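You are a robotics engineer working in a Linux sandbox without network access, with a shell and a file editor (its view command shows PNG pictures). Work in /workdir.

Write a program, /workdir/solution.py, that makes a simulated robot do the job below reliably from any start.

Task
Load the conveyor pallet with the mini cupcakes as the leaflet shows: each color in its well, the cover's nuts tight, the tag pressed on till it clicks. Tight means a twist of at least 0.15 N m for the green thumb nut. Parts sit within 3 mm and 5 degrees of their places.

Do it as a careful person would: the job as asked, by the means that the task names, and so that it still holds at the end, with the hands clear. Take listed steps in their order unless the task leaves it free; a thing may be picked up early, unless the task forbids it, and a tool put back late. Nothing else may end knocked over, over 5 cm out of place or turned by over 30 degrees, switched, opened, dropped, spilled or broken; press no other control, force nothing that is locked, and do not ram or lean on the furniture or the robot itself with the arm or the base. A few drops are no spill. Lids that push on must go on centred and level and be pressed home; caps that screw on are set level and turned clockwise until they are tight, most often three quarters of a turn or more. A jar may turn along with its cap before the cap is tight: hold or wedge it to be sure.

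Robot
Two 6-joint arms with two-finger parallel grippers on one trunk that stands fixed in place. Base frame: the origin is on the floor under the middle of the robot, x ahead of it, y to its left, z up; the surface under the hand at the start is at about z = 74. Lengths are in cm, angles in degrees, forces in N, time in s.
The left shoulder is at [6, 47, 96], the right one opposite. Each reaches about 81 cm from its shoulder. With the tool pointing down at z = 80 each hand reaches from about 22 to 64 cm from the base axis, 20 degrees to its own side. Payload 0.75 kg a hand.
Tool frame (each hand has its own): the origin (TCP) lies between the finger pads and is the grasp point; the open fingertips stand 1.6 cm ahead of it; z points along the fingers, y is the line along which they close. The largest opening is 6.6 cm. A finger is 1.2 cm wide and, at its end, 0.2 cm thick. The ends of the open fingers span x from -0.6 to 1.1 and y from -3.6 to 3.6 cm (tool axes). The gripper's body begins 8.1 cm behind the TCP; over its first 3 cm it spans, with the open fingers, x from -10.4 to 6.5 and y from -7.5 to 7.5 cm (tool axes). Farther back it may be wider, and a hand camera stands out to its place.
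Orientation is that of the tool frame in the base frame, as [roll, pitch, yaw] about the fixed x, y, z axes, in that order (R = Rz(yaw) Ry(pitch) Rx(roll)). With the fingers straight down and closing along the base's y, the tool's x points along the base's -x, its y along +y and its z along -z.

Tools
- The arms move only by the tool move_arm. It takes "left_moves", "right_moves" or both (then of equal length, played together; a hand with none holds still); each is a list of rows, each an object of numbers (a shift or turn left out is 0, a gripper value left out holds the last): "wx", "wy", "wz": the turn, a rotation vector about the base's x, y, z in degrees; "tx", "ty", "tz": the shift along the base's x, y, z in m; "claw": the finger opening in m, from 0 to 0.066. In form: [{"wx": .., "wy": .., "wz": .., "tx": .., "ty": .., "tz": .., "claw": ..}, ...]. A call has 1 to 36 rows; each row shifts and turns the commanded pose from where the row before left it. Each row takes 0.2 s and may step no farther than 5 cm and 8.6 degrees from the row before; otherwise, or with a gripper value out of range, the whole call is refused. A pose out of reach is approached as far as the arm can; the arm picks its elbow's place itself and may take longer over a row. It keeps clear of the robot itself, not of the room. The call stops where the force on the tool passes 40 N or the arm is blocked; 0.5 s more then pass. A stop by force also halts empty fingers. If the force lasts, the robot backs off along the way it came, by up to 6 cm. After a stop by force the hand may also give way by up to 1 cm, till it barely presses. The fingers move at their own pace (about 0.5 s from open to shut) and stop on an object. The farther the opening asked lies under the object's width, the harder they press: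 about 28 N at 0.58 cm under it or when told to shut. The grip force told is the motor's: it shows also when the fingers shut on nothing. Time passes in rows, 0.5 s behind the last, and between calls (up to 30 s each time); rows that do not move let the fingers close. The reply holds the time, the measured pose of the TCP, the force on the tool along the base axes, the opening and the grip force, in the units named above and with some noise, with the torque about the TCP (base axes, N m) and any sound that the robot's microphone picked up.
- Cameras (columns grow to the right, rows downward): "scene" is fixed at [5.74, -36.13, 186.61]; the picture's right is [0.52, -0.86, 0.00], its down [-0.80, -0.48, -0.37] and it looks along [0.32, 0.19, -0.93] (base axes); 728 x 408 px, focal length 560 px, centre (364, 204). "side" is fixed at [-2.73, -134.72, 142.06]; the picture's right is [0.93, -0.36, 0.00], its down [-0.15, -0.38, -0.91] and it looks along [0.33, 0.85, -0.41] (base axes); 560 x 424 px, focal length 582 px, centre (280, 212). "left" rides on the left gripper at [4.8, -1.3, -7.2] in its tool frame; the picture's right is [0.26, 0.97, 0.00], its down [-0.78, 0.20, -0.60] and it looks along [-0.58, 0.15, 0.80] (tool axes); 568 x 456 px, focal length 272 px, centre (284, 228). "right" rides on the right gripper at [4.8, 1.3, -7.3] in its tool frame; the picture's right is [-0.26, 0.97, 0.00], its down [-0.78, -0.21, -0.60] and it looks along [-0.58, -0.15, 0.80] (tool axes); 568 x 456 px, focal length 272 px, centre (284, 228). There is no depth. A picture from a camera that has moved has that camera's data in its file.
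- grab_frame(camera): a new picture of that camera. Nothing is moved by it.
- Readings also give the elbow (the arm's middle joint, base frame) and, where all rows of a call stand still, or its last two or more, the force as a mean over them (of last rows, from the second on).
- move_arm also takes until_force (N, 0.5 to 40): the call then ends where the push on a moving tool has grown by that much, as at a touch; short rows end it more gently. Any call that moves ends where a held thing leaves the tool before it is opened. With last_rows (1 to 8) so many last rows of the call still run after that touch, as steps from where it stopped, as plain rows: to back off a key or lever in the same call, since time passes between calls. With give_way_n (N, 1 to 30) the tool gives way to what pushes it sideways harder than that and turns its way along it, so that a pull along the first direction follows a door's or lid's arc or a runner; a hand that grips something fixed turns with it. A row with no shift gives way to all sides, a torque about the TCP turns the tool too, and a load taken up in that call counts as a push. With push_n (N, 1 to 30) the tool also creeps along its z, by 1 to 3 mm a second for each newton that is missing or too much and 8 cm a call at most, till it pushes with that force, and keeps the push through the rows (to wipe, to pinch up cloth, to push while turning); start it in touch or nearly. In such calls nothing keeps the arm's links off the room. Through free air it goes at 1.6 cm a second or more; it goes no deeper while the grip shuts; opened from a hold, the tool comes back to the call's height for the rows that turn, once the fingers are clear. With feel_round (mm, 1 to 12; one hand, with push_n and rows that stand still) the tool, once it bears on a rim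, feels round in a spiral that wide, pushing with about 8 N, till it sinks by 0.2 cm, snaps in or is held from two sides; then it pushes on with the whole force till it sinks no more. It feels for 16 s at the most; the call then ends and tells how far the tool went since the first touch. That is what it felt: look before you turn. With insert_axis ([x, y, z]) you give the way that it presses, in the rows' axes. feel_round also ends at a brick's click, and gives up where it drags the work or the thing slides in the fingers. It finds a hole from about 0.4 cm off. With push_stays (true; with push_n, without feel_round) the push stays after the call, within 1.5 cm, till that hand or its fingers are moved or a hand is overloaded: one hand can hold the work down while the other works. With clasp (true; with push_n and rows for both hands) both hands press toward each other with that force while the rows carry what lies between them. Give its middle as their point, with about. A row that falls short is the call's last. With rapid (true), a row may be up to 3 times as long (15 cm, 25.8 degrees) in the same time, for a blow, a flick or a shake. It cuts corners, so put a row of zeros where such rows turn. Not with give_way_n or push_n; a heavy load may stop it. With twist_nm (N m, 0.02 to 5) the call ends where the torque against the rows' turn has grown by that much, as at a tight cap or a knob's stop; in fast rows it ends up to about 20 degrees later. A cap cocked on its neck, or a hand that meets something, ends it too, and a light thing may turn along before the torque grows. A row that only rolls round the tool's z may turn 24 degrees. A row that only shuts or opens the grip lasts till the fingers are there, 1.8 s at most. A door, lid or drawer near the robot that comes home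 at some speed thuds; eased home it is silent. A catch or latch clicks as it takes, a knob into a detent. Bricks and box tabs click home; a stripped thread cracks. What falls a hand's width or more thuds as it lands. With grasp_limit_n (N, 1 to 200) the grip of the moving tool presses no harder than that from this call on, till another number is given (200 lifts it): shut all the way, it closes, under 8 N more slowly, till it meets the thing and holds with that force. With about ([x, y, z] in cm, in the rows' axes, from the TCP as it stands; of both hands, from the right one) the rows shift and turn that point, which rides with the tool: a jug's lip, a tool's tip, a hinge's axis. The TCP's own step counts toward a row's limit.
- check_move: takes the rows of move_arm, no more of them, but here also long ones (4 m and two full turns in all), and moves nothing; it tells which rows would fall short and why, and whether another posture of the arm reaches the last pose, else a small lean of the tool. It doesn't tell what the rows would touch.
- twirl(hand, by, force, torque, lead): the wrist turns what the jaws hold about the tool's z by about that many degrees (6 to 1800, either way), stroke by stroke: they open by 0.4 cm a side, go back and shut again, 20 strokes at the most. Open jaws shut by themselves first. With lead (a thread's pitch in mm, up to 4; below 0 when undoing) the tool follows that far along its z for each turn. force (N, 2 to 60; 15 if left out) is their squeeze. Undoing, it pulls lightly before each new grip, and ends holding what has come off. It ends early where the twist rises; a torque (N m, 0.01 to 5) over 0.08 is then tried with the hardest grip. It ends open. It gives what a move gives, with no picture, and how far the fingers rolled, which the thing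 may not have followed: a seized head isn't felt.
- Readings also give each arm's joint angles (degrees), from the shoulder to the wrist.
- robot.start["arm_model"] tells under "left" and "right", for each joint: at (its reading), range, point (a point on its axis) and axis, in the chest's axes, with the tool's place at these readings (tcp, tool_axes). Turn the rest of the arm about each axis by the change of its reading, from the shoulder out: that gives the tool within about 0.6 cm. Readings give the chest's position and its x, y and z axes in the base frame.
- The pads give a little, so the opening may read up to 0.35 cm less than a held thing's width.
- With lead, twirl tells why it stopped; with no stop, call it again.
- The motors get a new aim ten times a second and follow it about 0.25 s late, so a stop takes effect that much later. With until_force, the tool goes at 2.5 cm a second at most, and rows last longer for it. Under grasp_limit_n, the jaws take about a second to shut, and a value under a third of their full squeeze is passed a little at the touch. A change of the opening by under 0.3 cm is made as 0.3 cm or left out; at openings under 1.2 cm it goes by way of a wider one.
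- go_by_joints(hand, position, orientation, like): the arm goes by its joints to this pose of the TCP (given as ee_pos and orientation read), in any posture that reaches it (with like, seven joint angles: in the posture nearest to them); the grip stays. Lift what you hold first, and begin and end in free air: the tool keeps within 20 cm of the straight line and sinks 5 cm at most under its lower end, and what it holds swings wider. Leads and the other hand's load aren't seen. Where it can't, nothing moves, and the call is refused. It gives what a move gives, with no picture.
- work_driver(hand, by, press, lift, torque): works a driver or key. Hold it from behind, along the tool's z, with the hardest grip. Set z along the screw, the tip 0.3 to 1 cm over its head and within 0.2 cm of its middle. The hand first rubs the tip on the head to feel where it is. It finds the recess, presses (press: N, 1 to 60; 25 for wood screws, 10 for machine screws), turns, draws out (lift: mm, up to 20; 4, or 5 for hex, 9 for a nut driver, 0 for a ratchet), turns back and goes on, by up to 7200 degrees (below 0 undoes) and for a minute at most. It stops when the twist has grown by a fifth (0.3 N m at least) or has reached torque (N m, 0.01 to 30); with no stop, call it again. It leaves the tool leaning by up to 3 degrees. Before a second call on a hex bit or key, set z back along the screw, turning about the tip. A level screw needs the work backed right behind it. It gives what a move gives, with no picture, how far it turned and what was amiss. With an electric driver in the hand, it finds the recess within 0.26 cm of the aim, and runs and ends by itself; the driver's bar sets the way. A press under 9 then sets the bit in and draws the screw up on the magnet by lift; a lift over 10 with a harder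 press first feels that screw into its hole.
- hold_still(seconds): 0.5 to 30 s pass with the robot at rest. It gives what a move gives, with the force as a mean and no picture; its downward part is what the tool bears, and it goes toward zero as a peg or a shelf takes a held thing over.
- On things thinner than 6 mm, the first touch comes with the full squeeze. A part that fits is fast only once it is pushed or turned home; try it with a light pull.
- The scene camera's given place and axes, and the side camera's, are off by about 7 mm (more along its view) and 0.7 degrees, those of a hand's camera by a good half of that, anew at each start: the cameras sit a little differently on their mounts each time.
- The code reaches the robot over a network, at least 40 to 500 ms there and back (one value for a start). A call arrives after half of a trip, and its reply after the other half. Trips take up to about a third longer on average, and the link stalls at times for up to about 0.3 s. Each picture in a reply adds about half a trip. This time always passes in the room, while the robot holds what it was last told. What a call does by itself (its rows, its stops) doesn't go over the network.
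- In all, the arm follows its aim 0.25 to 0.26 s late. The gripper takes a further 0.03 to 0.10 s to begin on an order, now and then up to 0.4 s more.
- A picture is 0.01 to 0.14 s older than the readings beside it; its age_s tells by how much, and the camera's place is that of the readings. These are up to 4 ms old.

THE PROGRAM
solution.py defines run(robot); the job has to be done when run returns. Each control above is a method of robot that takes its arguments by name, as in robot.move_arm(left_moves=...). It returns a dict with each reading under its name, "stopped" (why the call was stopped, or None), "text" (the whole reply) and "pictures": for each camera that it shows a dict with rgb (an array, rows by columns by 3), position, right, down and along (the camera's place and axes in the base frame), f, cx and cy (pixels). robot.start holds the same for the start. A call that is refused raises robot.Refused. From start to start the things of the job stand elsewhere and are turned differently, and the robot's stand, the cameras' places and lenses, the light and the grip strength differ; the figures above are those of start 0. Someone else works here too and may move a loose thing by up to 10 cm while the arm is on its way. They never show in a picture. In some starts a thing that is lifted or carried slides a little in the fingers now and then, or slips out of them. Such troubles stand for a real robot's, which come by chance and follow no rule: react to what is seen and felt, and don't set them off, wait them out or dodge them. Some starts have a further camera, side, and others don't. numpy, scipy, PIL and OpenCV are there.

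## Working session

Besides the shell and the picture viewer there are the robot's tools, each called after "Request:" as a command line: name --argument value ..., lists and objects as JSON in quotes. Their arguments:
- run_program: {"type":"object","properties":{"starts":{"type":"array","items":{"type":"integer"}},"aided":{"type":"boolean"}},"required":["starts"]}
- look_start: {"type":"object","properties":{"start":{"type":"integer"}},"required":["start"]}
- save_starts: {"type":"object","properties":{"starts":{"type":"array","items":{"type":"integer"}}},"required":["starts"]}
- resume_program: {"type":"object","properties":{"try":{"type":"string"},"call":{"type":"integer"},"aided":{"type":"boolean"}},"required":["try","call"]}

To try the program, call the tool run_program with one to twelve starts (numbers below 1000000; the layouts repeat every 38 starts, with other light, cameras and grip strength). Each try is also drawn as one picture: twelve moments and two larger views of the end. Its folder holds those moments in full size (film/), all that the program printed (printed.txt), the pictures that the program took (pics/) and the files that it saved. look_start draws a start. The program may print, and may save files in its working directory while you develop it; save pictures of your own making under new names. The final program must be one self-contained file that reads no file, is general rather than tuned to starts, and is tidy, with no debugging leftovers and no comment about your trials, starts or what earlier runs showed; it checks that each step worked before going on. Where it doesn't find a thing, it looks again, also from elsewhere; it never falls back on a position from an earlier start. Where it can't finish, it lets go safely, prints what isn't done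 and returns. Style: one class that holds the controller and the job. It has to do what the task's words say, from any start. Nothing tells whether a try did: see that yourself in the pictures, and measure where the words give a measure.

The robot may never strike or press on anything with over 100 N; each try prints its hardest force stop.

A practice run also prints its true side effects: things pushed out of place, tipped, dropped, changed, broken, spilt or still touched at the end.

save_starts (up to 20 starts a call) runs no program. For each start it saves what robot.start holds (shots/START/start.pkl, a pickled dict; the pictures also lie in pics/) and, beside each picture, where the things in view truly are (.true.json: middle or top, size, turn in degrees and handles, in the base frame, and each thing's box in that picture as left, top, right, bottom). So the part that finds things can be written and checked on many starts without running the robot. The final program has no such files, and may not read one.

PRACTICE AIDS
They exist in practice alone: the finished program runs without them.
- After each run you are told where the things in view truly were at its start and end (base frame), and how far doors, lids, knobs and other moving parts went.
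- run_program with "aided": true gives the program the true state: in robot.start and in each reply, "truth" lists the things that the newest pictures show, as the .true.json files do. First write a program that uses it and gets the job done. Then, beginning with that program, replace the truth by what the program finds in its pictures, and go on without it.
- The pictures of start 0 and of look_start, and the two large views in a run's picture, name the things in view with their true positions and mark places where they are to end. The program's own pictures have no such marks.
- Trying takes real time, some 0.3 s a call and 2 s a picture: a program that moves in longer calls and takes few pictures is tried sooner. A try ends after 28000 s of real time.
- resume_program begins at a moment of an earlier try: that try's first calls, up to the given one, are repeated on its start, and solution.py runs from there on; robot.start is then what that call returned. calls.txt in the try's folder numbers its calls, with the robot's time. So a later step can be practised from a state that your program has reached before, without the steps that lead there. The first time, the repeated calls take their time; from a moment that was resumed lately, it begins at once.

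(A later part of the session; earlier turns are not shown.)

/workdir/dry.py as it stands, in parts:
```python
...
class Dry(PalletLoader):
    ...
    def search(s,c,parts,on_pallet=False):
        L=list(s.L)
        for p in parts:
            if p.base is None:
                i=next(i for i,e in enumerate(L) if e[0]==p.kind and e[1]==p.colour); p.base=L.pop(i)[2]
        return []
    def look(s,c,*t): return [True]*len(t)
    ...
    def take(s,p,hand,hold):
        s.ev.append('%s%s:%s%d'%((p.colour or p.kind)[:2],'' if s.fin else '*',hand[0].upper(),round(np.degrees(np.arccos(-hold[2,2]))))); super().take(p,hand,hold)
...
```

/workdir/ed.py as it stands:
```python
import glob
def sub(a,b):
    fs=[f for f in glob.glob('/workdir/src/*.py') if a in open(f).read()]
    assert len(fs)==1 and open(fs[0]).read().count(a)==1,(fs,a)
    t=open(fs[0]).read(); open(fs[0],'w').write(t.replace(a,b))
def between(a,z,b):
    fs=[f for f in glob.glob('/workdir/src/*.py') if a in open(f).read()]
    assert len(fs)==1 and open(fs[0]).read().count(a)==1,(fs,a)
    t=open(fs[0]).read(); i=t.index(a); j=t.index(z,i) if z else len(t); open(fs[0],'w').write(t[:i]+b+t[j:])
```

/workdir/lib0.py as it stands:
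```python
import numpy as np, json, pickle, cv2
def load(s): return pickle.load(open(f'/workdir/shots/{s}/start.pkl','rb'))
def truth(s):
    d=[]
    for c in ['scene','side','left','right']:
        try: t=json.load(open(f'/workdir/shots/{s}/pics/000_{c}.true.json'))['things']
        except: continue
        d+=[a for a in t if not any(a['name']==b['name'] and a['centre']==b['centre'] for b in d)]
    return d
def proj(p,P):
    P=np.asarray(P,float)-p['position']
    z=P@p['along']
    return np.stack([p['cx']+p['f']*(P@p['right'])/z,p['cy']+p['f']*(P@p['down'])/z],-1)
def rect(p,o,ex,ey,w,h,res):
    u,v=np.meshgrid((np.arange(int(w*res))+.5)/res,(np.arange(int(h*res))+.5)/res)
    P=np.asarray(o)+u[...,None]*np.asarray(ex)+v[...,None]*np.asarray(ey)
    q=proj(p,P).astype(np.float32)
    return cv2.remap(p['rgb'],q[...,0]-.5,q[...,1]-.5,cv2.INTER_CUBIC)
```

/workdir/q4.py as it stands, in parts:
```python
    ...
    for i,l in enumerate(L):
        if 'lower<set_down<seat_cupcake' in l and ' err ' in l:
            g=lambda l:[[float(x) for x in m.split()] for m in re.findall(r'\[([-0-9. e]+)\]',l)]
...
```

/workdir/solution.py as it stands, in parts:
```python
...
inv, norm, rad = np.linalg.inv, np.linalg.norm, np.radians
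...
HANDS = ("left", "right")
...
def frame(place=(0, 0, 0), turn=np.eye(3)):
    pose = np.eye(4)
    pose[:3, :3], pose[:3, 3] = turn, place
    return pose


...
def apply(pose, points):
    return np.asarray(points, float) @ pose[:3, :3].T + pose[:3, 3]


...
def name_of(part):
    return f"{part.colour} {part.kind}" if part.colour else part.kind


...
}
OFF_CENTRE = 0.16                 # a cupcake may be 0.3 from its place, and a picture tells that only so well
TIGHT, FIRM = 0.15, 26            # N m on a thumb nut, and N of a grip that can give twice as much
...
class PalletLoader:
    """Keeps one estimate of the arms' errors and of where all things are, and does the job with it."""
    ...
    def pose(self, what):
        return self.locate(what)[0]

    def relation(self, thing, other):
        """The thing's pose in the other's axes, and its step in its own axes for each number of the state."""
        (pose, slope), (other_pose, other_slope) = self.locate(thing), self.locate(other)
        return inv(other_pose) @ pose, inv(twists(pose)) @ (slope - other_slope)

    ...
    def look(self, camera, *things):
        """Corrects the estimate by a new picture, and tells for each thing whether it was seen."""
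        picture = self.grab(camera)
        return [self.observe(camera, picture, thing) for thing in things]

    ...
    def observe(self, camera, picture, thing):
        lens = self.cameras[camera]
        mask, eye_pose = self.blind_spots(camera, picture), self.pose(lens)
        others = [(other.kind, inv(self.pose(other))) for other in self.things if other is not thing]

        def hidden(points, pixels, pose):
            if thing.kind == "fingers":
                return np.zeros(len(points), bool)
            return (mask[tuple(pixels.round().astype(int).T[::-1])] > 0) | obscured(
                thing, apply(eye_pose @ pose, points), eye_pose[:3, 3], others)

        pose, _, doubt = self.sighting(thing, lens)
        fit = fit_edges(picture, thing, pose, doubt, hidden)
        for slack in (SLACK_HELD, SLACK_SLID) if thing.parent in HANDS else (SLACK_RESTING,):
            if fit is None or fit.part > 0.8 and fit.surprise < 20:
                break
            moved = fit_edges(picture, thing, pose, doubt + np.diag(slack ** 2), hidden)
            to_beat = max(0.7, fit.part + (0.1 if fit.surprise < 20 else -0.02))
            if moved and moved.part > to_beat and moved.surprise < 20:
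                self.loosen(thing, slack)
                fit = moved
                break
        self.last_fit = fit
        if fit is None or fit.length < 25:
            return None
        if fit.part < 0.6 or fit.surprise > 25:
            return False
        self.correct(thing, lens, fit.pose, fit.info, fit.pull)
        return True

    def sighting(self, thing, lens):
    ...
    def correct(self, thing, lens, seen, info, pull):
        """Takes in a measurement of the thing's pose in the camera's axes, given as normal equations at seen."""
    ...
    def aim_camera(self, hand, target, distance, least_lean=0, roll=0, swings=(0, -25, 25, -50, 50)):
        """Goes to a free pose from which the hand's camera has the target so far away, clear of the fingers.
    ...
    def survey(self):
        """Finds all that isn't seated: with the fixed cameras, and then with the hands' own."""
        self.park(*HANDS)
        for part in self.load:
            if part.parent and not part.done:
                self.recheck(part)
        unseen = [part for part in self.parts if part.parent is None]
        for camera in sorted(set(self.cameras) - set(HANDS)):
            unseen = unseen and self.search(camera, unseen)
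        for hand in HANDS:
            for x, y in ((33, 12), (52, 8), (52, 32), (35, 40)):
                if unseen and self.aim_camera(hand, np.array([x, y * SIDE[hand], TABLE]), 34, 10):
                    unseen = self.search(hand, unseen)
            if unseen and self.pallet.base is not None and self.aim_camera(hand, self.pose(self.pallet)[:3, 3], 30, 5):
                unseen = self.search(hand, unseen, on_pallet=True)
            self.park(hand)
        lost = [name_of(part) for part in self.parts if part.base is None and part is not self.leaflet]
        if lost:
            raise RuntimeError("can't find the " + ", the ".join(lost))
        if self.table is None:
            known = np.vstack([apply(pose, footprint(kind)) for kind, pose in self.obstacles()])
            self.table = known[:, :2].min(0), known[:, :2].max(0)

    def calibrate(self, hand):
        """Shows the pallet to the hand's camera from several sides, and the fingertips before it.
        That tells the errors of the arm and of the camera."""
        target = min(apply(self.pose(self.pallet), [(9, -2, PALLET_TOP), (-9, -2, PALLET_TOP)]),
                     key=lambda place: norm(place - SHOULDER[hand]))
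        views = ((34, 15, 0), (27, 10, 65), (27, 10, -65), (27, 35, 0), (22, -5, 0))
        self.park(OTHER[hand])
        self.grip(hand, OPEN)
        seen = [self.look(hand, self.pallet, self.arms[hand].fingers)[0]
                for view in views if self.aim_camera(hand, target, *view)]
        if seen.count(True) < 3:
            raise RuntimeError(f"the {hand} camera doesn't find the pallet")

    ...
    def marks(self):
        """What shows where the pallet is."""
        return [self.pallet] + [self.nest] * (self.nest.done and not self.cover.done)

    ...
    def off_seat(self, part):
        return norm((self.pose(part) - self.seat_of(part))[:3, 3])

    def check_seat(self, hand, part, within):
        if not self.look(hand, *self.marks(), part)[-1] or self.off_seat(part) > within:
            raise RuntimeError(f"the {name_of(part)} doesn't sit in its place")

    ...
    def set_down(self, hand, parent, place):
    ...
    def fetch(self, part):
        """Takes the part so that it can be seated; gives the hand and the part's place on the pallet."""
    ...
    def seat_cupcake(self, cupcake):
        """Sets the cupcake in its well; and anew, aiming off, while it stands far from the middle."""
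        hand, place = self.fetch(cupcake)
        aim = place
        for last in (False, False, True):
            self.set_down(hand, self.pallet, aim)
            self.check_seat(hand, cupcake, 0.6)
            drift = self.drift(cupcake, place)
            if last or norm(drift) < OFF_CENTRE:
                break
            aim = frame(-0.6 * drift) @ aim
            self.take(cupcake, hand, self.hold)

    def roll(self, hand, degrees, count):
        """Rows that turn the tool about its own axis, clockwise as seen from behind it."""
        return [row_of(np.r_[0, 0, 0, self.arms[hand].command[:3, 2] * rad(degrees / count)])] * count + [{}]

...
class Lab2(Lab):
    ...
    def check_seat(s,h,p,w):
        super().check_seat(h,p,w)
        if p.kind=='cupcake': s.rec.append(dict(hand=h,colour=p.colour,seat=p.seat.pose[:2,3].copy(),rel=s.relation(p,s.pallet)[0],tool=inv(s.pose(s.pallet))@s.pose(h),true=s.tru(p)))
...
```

Request:
run_program --starts '[4029,4026,4030]' --aided true

```text
start 4029: the program ran to its end; ended at 1599 s after 820 calls; force stops 0; side effects: none; picture: runs/050_start4029/film.png
truly, at the start (base frame, cm): conveyor pallet middle [41.5, -13.5, 75.9], turned -90.0 degrees; nest plate middle [37.1, -53.9, 75.8], turned 139.0 degrees; pink mini cupcake middle [43.8, -34.4, 76.7], turned 3.0 degrees; white mini cupcake middle [23.6, 5.9, 76.7], turned -92.0 degrees; brown mini cupcake middle [23.7, -12.4, 76.7], turned 24.0 degrees; white mini cupcake middle [20.5, -23.0, 76.7], turned -28.0 degrees; brown mini cupcake middle [26.2, -2.0, 76.7], turned -56.0 degrees; pink mini cupcake middle [26.9, -33.3, 76.7], turned 148.0 degrees; clear cover middle [34.2, 20.7, 77.9], turned 170.0 degrees; green thumb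 nut middle [31.8, 7.1, 74.8], turned -109.0 degrees; green thumb nut middle [19.6, -2.8, 74.8], turned -149.0 degrees; orange tag middle [53.2, -17.8, 74.9], turned -21.0 degrees; cupcake pallet leaflet middle [68.9, -6.8, 87.3], turned -90.0 degrees
truly, at the end (base frame, cm): conveyor pallet middle [38.2, -7.3, 75.9], turned -86.0 degrees; nest plate middle [38.3, -7.2, 77.8], turned -86.0 degrees; pink mini cupcake middle [41.1, -0.2, 77.9], turned 39.0 degrees; white mini cupcake middle [34.4, -0.7, 77.9], turned 34.0 degrees; brown mini cupcake middle [34.9, -7.4, 77.9], turned -107.0 degrees; white mini cupcake middle [41.5, -6.9, 77.9], turned -53.0 degrees; brown mini cupcake middle [42.1, -13.7, 77.9], turned -52.0 degrees; pink mini cupcake middle [35.3, -14.2, 77.9], turned 168.0 degrees; clear cover middle [38.3, -7.2, 80.5], turned 94.0 degrees; green thumb nut middle [37.3, 6.4, 77.8], turned 170.0 degrees; green thumb nut middle [19.6, -2.8, 74.8], turned -149.0 degrees; orange tag middle [29.2, -54.6, 74.9], turned 107.0 degrees
At 532 s: the cover isn't where it should be
At 1048 s: no hand can bring the green nut to its place
At 1159 s: no hand can bring the green nut to its place
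At 1285 s: no hand can bring the green nut to its place
At 1438 s: no hand can bring the green nut to its place
At 1590 s: no hand can bring the green nut to its place
False

start 4026: the program ran to its end; ended at 709 s after 449 calls; force stops 0; side effects: none; picture: runs/050_start4026/film.png
truly, at the start (base frame, cm): conveyor pallet middle [46.5, 6.5, 75.9], turned -90.0 degrees; nest plate middle [46.5, -32.0, 75.8], turned -22.0 degrees; pink mini cupcake middle [31.5, -6.3, 76.7], turned -163.0 degrees; white mini cupcake middle [35.1, 26.5, 76.7], turned -85.0 degrees; brown mini cupcake middle [28.5, 9.2, 76.7], turned 11.0 degrees; white mini cupcake middle [27.3, 2.5, 76.7], turned -88.0 degrees; brown mini cupcake middle [32.2, 18.2, 76.7], turned -53.0 degrees; pink mini cupcake middle [34.9, -15.1, 76.7], turned 148.0 degrees; clear cover middle [43.5, 40.4, 77.9], turned -8.0 degrees; green thumb nut middle [58.1, 5.6, 74.8], turned 95.0 degrees; green thumb nut middle [59.4, 26.5, 74.8], turned 93.0 degrees; orange tag middle [26.4, -16.1, 74.9], turned -63.0 degrees; cupcake pallet leaflet middle [74.3, 11.7, 87.3], turned -90.0 degrees
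truly, at the end (base frame, cm): conveyor pallet middle [43.6, 0.1, 75.9], turned -92.0 degrees; nest plate middle [43.5, 0.2, 77.8], turned 88.0 degrees; pink mini cupcake middle [47.2, 6.8, 77.9], turned -151.0 degrees; white mini cupcake middle [40.5, 7.1, 77.9], turned -102.0 degrees; brown mini cupcake middle [46.6, -6.8, 77.9], turned -9.0 degrees; white mini cupcake middle [46.9, 0.0, 77.9], turned -17.0 degrees; brown mini cupcake middle [39.4, 0.7, 78.4], turned -17.0 degrees; pink mini cupcake middle [39.9, -6.5, 77.9], turned 145.0 degrees; clear cover middle [43.6, 0.1, 80.5], turned -93.0 degrees; green thumb nut middle [26.3, -10.1, 74.8], turned 5.0 degrees; green thumb nut middle [59.4, 26.5, 74.8], turned 93.0 degrees; orange tag middle [31.6, -18.8, 74.9], turned -69.0 degrees
True

start 4030: the program ran to its end; ended at 593 s after 390 calls; force stops 0; side effects: none; picture: runs/050_start4030/film.png
truly, at the start (base frame, cm): conveyor pallet middle [53.8, -4.6, 75.9], turned 79.0 degrees; nest plate middle [50.2, -36.6, 75.8], turned -178.0 degrees; pink mini cupcake middle [32.2, -11.1, 76.7], turned 75.0 degrees; white mini cupcake middle [40.8, 22.2, 76.7], turned -37.0 degrees; brown mini cupcake middle [32.1, 4.9, 76.7], turned -4.0 degrees; white mini cupcake middle [34.1, -3.7, 76.7], turned 67.0 degrees; brown mini cupcake middle [49.3, 23.9, 76.7], turned -72.0 degrees; pink mini cupcake middle [30.3, -23.8, 76.7], turned 174.0 degrees; clear cover middle [52.7, 42.9, 77.9], turned 150.0 degrees; green thumb nut middle [62.7, 19.6, 74.8], turned -22.0 degrees; green thumb nut middle [51.5, 17.3, 74.8], turned 36.0 degrees; orange tag middle [43.4, -25.1, 74.9], turned -126.0 degrees
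truly, at the end (base frame, cm): conveyor pallet middle [46.8, -2.1, 75.9], turned 81.0 degrees; nest plate middle [46.7, -2.1, 77.8], turned -99.0 degrees; pink mini cupcake middle [51.3, 4.0, 77.9], turned 108.0 degrees; white mini cupcake middle [43.5, -1.6, 77.9], turned -47.0 degrees; brown mini cupcake middle [50.2, -2.6, 77.9], turned -77.0 degrees; white mini cupcake middle [49.1, -9.4, 77.9], turned 42.0 degrees; brown mini cupcake middle [44.5, 5.2, 77.9], turned -97.0 degrees; pink mini cupcake middle [42.4, -8.2, 77.9], turned 164.0 degrees; clear cover middle [46.8, -2.2, 80.5], turned 81.0 degrees; green thumb nut middle [62.7, 19.6, 74.8], turned -22.0 degrees; green thumb nut middle [51.5, 17.3, 74.8], turned 36.0 degrees; orange tag middle [43.4, -25.1, 74.9], turned -126.0 degrees
At 227 s: the white cupcake has slid down in the fingers
True
```

```bash
cd /workdir; cp sol_048.py solution.py; grep -E "ROOM|green nut (ok|BAD).*19\.6" runs/050_start4029/log.txt | cut -c1-330 | head -12; echo; grep -n -E "^== |MISHAP|check_seat.*cupcake" runs/050_start4026/log.txt | sed -E 's/ +/ /g' | cut -c1-170 | tail -42
```

```text
   #2 search side green nut ok p1.00 l25 s0 true [19.6, -2.8, 74.8] tilt 0 off [-1.26  1.    0.  ]
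ROOM [('green nut', 'true [31.8, 7.1, 74.8] tilt 0 off [-0.36 -0.06  0.  ]', array([31.44,  7.04])), ('green nut', 'true [19.6, -2.8, 74.8] tilt 0 off [-1.26  1.    0.  ]', array([18.34, -1.8 ]))]
   #94 search side green nut ok p1.00 l29 s0 true [19.6, -2.8, 74.8] tilt 0 off [-1.22  0.91  0.  ]
   #155 search side green nut ok p1.00 l29 s0 true [19.6, -2.8, 74.8] tilt 0 off [-1.23  0.98  0.  ]
   #178 search side green nut ok p1.00 l29 s0 true [19.6, -2.8, 74.8] tilt 0 off [-1.21  0.94  0.  ]
   #201 search side green nut ok p0.97 l29 s0 true [19.6, -2.8, 74.8] tilt 0 off [-1.14  0.82  0.  ]
   #224 search side green nut ok p1.00 l29 s0 true [19.6, -2.8, 74.8] tilt 0 off [-1.1   0.75  0.  ]

3:== survey t12
17:== calibrate t12 
33:== calibrate t34 
51:== put_aside t59 pink cupcake [-3. -7.5 0. ] 
52:== take t59 pink cupcake [[-0.71 -0.71 0. 0.21]
75:== put_aside t93 green nut [-3. -7.5 0. ] 
76:== take t93 green nut [[-0.65 0.71 0.29 -0.13]
101:== slide t135 [-3. -7.5 0. ] 
127:== fit_plate t185 nest
128:== take t185 nest [[ 0.98 -0. -0.21 -0.23]
182:== seat_cupcake t256 white cupcake
183:== take t256 white cupcake [[-0.25 0.97 0.08 -0. ]
219: #57 check_seat left white cupcake ok p0.99 l206 s0 true [46.9, 0.1, 77.9] tilt 0 off [ 0.56 -0.05 0.14] rel [-0.09 3.34 1.35] tl 0.6
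220:== seat_cupcake t302 brown cupcake
221:== take t302 brown cupcake [[-0.49 -0.87 0.1 0.05]
252: #65 check_seat right brown cupcake ok p1.00 l287 s0 true [46.7, -6.8, 77.9] tilt 0 off [ 0.47 -0.09 0.09] rel [6.82 3.4 1.3 ] tl 0.6
253:== seat_cupcake t342 pink cupcake
254:== take t342 pink cupcake [[-0.5 0.87 0.05 0.1 ]
286: #73 check_seat left pink cupcake ok p0.89 l315 s1 true [47.2, 6.8, 77.9] tilt 0 off [ 0.58 -0.06 0.25] rel [-6.83 3.34 1.45] tl 0.2
287:== seat_cupcake t384 brown cupcake
288:== take t384 brown cupcake [[-0.7 0.71 0.07 0.14]
318: #81 check_seat left brown cupcake ok p1.00 l314 s0 true [40.0, 0.4, 77.9] tilt 0 off [ 0.53 -0.08 0.12] rel [-0.08 -3.59 1.32] tl 0.7
319:== take t418 brown cupcake [[-0.7 0.71 0.07 0.14]
354: #89 check_seat left brown cupcake ok p0.97 l309 s0 true [40.1, 0.5, 77.9] tilt 0 off [ 0.52 -0.11 0.12] rel [-0.16 -3.51 1.32] tl 0.7
355:== take t458 brown cupcake [[-0.7 0.71 0.07 0.14]
388: #97 check_seat left brown cupcake ok p0.73 l324 s0 true [39.6, 0.7, 78.4] tilt 43 off [ 0.89 -0.21 -0.37] rel [-0.24 -3.64 1.33] tl 0.9
389:== seat_cupcake t495 white cupcake
390:== take t495 white cupcake [[-0.87 0.5 0. 0.26]
419: #105 check_seat left white cupcake ok p1.00 l311 s1 true [40.3, 7.2, 77.9] tilt 0 off [ 0.63 -0.06 0.22] rel [-6.93 -3.55 1.42] tl 0.2
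420:== take t529 white cupcake [[-0.87 0.5 0. 0.26]
450: #113 check_seat left white cupcake ok p0.93 l304 s0 true [40.5, 7.1, 77.9] tilt 0 off [ 0.65 -0.07 0.22] rel [-6.84 -3.33 1.42] tl 0.3
451:== seat_cupcake t561 pink cupcake
452:== take t561 pink cupcake [[-0.71 -0.71 0. 0.21]
482: #121 check_seat right pink cupcake ok p1.00 l324 s0 true [39.8, -6.6, 77.9] tilt 0 off [ 0.47 -0.12 0.14] rel [ 6.91 -3.55 1.35] tl 0.5
483:== take t600 pink cupcake [[-0.71 -0.71 0. 0.21]
513: #129 check_seat right pink cupcake ok p1.00 l324 s0 true [39.9, -6.5, 77.9] tilt 0 off [ 0.46 -0.16 0.17] rel [ 6.85 -3.45 1.37] tl 0.5
514:== fit_plate t630 cover
515:== take t630 cover [[ 0.94 0.26 -0.2 -0.11]
574:== WITHDRAW
```

```bash
cd /workdir && sed -n 319,388p runs/050_start4026/log.txt | sed -E 's/ +/ /g; s/\[ /[/g; s/<seat_cupcake//; s/<fill//' | grep -E "cupcake (ok|BAD)|GRIP|lower|centre|rise" | cut -c1-150; for r in 042 043 048 050; do echo $r $(for d in runs/${r}_*; do date -r $d/film.png +%H:%M; done | sort | tr '\n' ' ') start $(date -r $(ls -d runs/${r}_* | head -1)/pics/000_scene.png +%H:%M) $(date -r $(ls -d runs/${r}_* | head -1)/solution.py +%H:%M); done; grep -h "check_seat.*cupcake ok" runs/04[45]_*/log.txt runs/050_*/log.txt | grep -oE " p[01]\.[0-9]+" | sort | uniq -c | head -12; sed -n 4,16p runs/050_start4029/log.txt | grep -i nut | cut -c1-140
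```

```text
 #82 reach_for left brown cupcake ok p1.00 l251 s0 true [40.0, 0.4, 77.9] tilt 0 off [0.53 -0.07 0.14] rel [-0.07 -3.6 1.34] tl 0.9
 #83 reach_for left brown cupcake ok p1.00 l266 s0 true [40.0, 0.4, 77.9] tilt 0 off [0.52 -0.08 0.18] rel [-0.06 -3.6 1.38] tl 1.2
 #84 reach_for left brown cupcake ok p1.00 l301 s0 true [40.0, 0.4, 77.9] tilt 0 off [0.52 -0.08 0.17] rel [-0.05 -3.6 1.38] tl 1.3
GRIP left cupcake 3.88 4.3
 #85 watch left brown cupcake ok p0.94 l176 s2 true [40.0, 0.5, 80.8] tilt 1 off [0.82 -0.09 -0.22] rel [0.37 0.06 3.77] tl 3.7
 #86 watch left brown cupcake ok p0.99 l174 s1 true [40.2, 0.4, 83.1] tilt 1 off [0.89 -0.05 -0.22] rel [0.3 -0.02 3.83] tl 4.5
 #87 watch left brown cupcake ok p0.91 l173 s0 true [40.1, 0.5, 80.0] tilt 1 off [0.9 -0.1 -0.32] rel [0.27 -0.07 3.83] tl 5.4
t449 lower<set_down left [40.85 0.15 78.97] err [0.07 -0.18 -0.01] [-0.3 -0.3 -0.1] F [-5.4, 7.3, -0.5] w 3.88 
t451 centre<set_down left [40.86 0.11 78.97] err [0.04 -0.16 -0.1 ] [-0.3 -0.2 -0. ] F [-5.0, 7.6, -0.9] w 3.88 
t453 centre<set_down left [40.87 0.08 78.97] err [-0.04 -0.13 -0.13] [-0.1 -0. 0.2] F [-6.4, 8.9, 0.2] w 3.88 
t455 centre<set_down left [40.85 0.06 78.97] err [-0.02 -0.1 -0. ] [0.1 0. -0.1] F [-0.1, 0.8, -0.9] w 3.88 
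t458 rise<set_down left [40.85 0.15 83.98] err [0.02 -0.03 -0.02] [0. -0.1 0.2] F [1.4, -1.8, -0.3] w 5.77 
 #88 set_down left brown cupcake ok p0.89 l308 s1 true [40.1, 0.5, 77.9] tilt 0 off [0.58 -0.14 0.07] rel [-0.13 -3.46 1.27] tl 0.5
 #89 check_seat left brown cupcake ok p0.97 l309 s0 true [40.1, 0.5, 77.9] tilt 0 off [0.52 -0.11 0.12] rel [-0.16 -3.51 1.32] tl 0.7
 #90 reach_for left brown cupcake ok p0.93 l249 s0 true [40.1, 0.5, 77.9] tilt 0 off [0.51 -0.11 0.15] rel [-0.15 -3.52 1.35] tl 0.9
 #91 reach_for left brown cupcake ok p0.99 l261 s0 true [40.1, 0.5, 77.9] tilt 0 off [0.5 -0.1 0.19] rel [-0.15 -3.53 1.39] tl 1.1
 #92 reach_for left brown cupcake ok p0.98 l313 s0 true [40.1, 0.5, 77.9] tilt 0 off [0.5 -0.1 0.19] rel [-0.15 -3.53 1.39] tl 1.2
GRIP left cupcake 3.84 4.8
 #93 watch left brown cupcake ok p0.85 l163 s1 true [40.2, 0.6, 80.7] tilt 0 off [0.39 -0.26 0.09] rel [0.41 -0.08 3.3 ] tl 0.6
 #94 watch left brown cupcake ok p0.81 l150 s0 true [40.6, 0.3, 82.7] tilt 1 off [0.42 -0.28 0.08] rel [0.4 -0.1 3.35] tl 0.8
 #95 watch left brown cupcake ok p0.83 l148 s0 true [40.6, 0.0, 79.6] tilt 1 off [0.52 -0.2 0.05] rel [0.38 -0.08 3.39] tl 0.6
t488 lower<set_down left [41.06 0.01 78.54] err [0.05 0.12 -0.25] [0.2 0.1 0.2] F [-4.7, 7.4, 1.3] w 3.84 
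t490 centre<set_down left [41.07 0.04 78.54] err [0.1 0.03 -0.08] [0.1 0. 0.2] F [2.6, -5.4, 0.6] w 3.84 
t492 centre<set_down left [41.09 0.04 78.54] err [0.03 -0.03 -0.21] [0. -0. 0.2] F [-4.0, 4.1, 0.6] w 3.84 
t495 rise<set_down left [41.07 0.1 83.76] err [-0.09 0.02 0.14] [-0.1 0.1 0.2] F [-4.5, 4.8, -2.4] w 5.83 
 #96 set_down left brown cupcake ok p0.74 l325 s5 true [39.6, 0.7, 78.4] tilt 43 off [0.91 -0.28 -0.47] rel [-0.18 -3.62 1.24] tl 0.8
 #97 check_seat left brown cupcake ok p0.73 l324 s0 true [39.6, 0.7, 78.4] tilt 43 off [0.89 -0.21 -0.37] rel [-0.24 -3.64 1.33] tl 0.9
042 00:00 00:00 00:00 00:00 00:00 00:00 00:00 00:00 00:00 00:00 00:00 00:00 start 00:00 03:28
043 00:00 00:00 00:00 00:00 00:00 00:00 00:00 00:00 00:00 00:00 00:00 00:00 start 00:00 04:35
048 00:00 00:00 00:00 00:00 00:00 00:00 00:00 00:00 00:00 00:00 00:00 00:00 start 00:00 06:29
050 00:00 00:00 00:00 start 00:00 07:18
      1  p0.73
      1  p0.84
      1  p0.85
      1  p0.86
      4  p0.87
      2  p0.88
      7  p0.89
      3  p0.90
      9  p0.91
      7  p0.92
     17  p0.93
      4  p0.94
   #1 search scene green nut ok p1.00 l41 s0 true [31.8, 7.1, 74.8] tilt 0 off [-0.24 -0.73  0.  ]
   #2 search side green nut ok p1.00 l25 s0 true [19.6, -2.8, 74.8] tilt 0 off [-1.26  1.    0.  ]
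```

```bash
cd /workdir && python - <<'EOF'
from ed import *
sub('''        unseen = [part for part in self.parts if part.parent is None]
        for camera in sorted(set(self.cameras) - set(HANDS)):
            unseen = unseen and self.search(camera, unseen)
''','''        unseen = self.search("scene", [part for part in self.parts if part.parent is None])
        if unseen and "side" in self.cameras:       # it places small parts only roughly, so the hands still seek those
            missed = self.search("side", unseen)
            unseen = [part for part in unseen if part.colour or part in missed]
''')
sub('''        self.correct(thing, lens, fit.pose, fit.info, fit.pull)
        return True
''','''        self.correct(thing, lens, fit.pose, fit.info, fit.pull)
        return fit.part
''')
sub('''and tells for each thing whether it was seen."""''','''and tells for each thing how much of its edges it shows:
        False where they don't match, None where the thing is out of sight."""''')
sub('seen.count(True) < 3','sum(map(bool, seen)) < 3')
sub('''    def check_seat(self, hand, part, within):
        if not self.look(hand, *self.marks(), part)[-1] or self.off_seat(part) > within:
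''','''    def check_seat(self, hand, part, within, least_match=0.6):
        if (self.look(hand, *self.marks(), part)[-1] or 0) < least_match or self.off_seat(part) > within:
''')
between('''        """Sets the cupcake in its well; and anew''','''    def roll(self''','''        """Sets the cupcake upright in its well; and once more, aiming off, if it stands far from the middle."""
        hand, place = self.fetch(cupcake)
        self.set_down(hand, self.pallet, place)
        self.check_seat(hand, cupcake, 0.6, UPRIGHT_MATCH)
        drift = self.drift(cupcake, place)
        if norm(drift) > OFF_CENTRE:
            self.take(cupcake, hand, self.hold)
            self.set_down(hand, self.pallet, frame(-0.6 * drift) @ place)
            self.check_seat(hand, cupcake, 0.6, UPRIGHT_MATCH)

''')
sub('''OFF_CENTRE = 0.16 ''','''UPRIGHT_MATCH = 0.79              # less of a cupcake's edges match where it leans in its well
OFF_CENTRE = 0.18 ''')
EOF
cat src/*.py > solution.py; awk 'length>120' solution.py; grep -n -E "is True|== True|count\(True" solution.py
grep -h -E "search.*green nut ok.*19\.6" runs/031_start39/log.txt runs/044_start3041/log.txt runs/02[78]_start1/log.txt | cut -c1-120
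cat > w6.py <<'EOF'
from solution import *
from lib0 import load
class R:
    class Refused(Exception): pass
    def grab_frame(s,camera): return s.start
r=R(); r.start=load(4029); s=PalletLoader(r); s.park=lambda *h:None
def aim(hand,target,distance,lean):
    s.travel=lambda h,p:setattr(s,'goal',p)
    if PalletLoader.aim_camera(s,hand,target,distance,lean):
        eye=s.goal@s.relation(s.cameras[hand],hand)[0]; q=apply(inv(eye),[19.6,-2.8,75]); print(hand,target,eye[:3,3].round(1),(q[:2]/q[2]*272+(284,228)).round())
    return False
s.aim_camera=aim
try: s.survey()
except RuntimeError as e: print(e)
print([(name_of(p),s.pose(p)[:2,3].round(1).tolist()) for p in s.things if p.kind=='nut'])
EOF
timeout 40 python w6.py; (timeout 45 python dry.py 1 | cut -c1-250)
```

```text
   #1 search scene green nut ok p0.76 l33 s0 true [19.6, -2.8, 74.8] tilt 0 off [ 1.72 -1.79 -0.  ]
   #60 search scene green nut ok p0.76 l33 s0 true [19.6, -2.8, 74.8] tilt 0 off [ 0.16 -0.02 -0.  ]
   #1 search scene green nut ok p0.94 l32 s0 true [19.6, -2.8, 74.8] tilt 0 off [ 1.68 -0.09 -0.  ]
   #1 search scene green nut ok p1.00 l34 s0 true [19.6, -2.8, 74.8] tilt 0 off [ 0.09 -1.27  0.  ]
   #1 search scene green nut ok p1.00 l34 s0 true [19.6, -2.8, 74.8] tilt 0 off [ 0.15 -1.26  0.  ]
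   #105 search scene green nut ok p1.00 l34 s0 true [19.6, -2.8, 74.8] tilt 0 off [-0.15  0.07  0.  ]
   #127 search scene green nut ok p1.00 l34 s0 true [19.6, -2.8, 74.8] tilt 0 off [-0.19  0.07  0.  ]
left [33. 12. 74.] [ 23.4  21.2 105.4] [104.  96.]
left [52.  8. 74.] [ 40.7  15.  105.4] [-192. -383.]
left [52. 32. 74.] [ 38.9  34.2 105.4] [-729. -736.]
left [35. 40. 74.] [ 21.8  41.2 105.4] [-288. -114.]
left [ 41.94299125 -14.44281261  73.99993453] [38.5  3.7 97.8] [-107. -258.]
right [ 33. -12.  74.] [ 23.4 -21.2 105.4] [438.  61.]
right [52. -8. 74.] [ 40.7 -15.  105.4] [ 720. -520.]
right [ 52. -32.  74.] [ 38.9 -34.2 105.4] [1183. -785.]
right [ 35. -40.  74.] [ 21.8 -41.1 105.4] [ 784. -113.]
right [ 41.94299125 -14.44281261  73.99993453] [ 34.  -19.3 102.6] [ 603. -120.]
can't find the pink cupcake
[('green nut', [31.9, 6.0]), ('green nut', [20.0, -4.1])]
1 18s gr*:L0 SLIDE[-3.   7.5][6, 0] ne:R0 pi:R6 br:R0 wh:R18 wh:L0 br:R6 pi:R0 co:L18 gr:L0 gr*:L18 gr:R0 or:R12 
```

```bash
cd /workdir; cat src/*.py | cmp - solution.py && echo same; ls runs | tail -3; python -c "import solution" && echo imports; diff sol_048.py solution.py
```

```text
same
050_start4026
050_start4029
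050_start4030
imports
21c21
<     (5, 0, -8.7), (5, 0, -12.7), (0, 1.4, 1.6), (0, -1.4, 1.6)]      # what an arm keeps clear of it, in the tool's axes
---
>     (5, 0, -8.7), (5, 0, -12.7), (0.8, 1.4, 1.6), (0.8, -1.4, 1.6)]  # what an arm keeps clear of it, in the tool's axes
620c620,621
< OFF_CENTRE = 0.16                 # a cupcake may be 0.3 from its place, and a picture tells that only so well
---
> UPRIGHT_MATCH = 0.79              # less of a cupcake's edges match where it leans in its well
> OFF_CENTRE = 0.18                 # a cupcake may be 0.3 from its place, and a picture tells that only so well
845c846,847
<         """Corrects the estimate by a new picture, and tells for each thing whether it was seen."""
---
>         """Corrects the estimate by a new picture, and tells for each thing how much of its edges it shows:
>         False where they don't match, None where the thing is out of sight."""
881c883
<         return True
---
>         return fit.part
1103,1105c1105,1108
<         unseen = [part for part in self.parts if part.parent is None]
<         for camera in sorted(set(self.cameras) - set(HANDS)):
<             unseen = unseen and self.search(camera, unseen)
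---
>         unseen = self.search("scene", [part for part in self.parts if part.parent is None])
>         if unseen and "side" in self.cameras:       # it places small parts only roughly, so the hands still seek those
>             missed = self.search("side", unseen)
>             unseen = [part for part in unseen if part.colour or part in missed]
1130c1133
<         if seen.count(True) < 3:
---
>         if sum(map(bool, seen)) < 3:
1257,1258c1260,1261
<     def check_seat(self, hand, part, within):
<         if not self.look(hand, *self.marks(), part)[-1] or self.off_seat(part) > within:
---
>     def check_seat(self, hand, part, within, least_match=0.6):
>         if (self.look(hand, *self.marks(), part)[-1] or 0) < least_match or self.off_seat(part) > within:
1523c1526
<         """Sets the cupcake in its well; and anew, aiming off, while it stands far from the middle."""
---
>         """Sets the cupcake upright in its well; and once more, aiming off, if it stands far from the middle."""
1525,1532c1528,1531
<         aim = place
<         for last in (False, False, True):
<             self.set_down(hand, self.pallet, aim)
<             self.check_seat(hand, cupcake, 0.6)
<             drift = self.drift(cupcake, place)
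<             if last or norm(drift) < OFF_CENTRE:
<                 break
<             aim = frame(-0.6 * drift) @ aim
---
>         self.set_down(hand, self.pallet, place)
>         self.check_seat(hand, cupcake, 0.6, UPRIGHT_MATCH)
>         drift = self.drift(cupcake, place)
>         if norm(drift) > OFF_CENTRE:
1533a1533,1534
>             self.set_down(hand, self.pallet, frame(-0.6 * drift) @ place)
>             self.check_seat(hand, cupcake, 0.6, UPRIGHT_MATCH)
```

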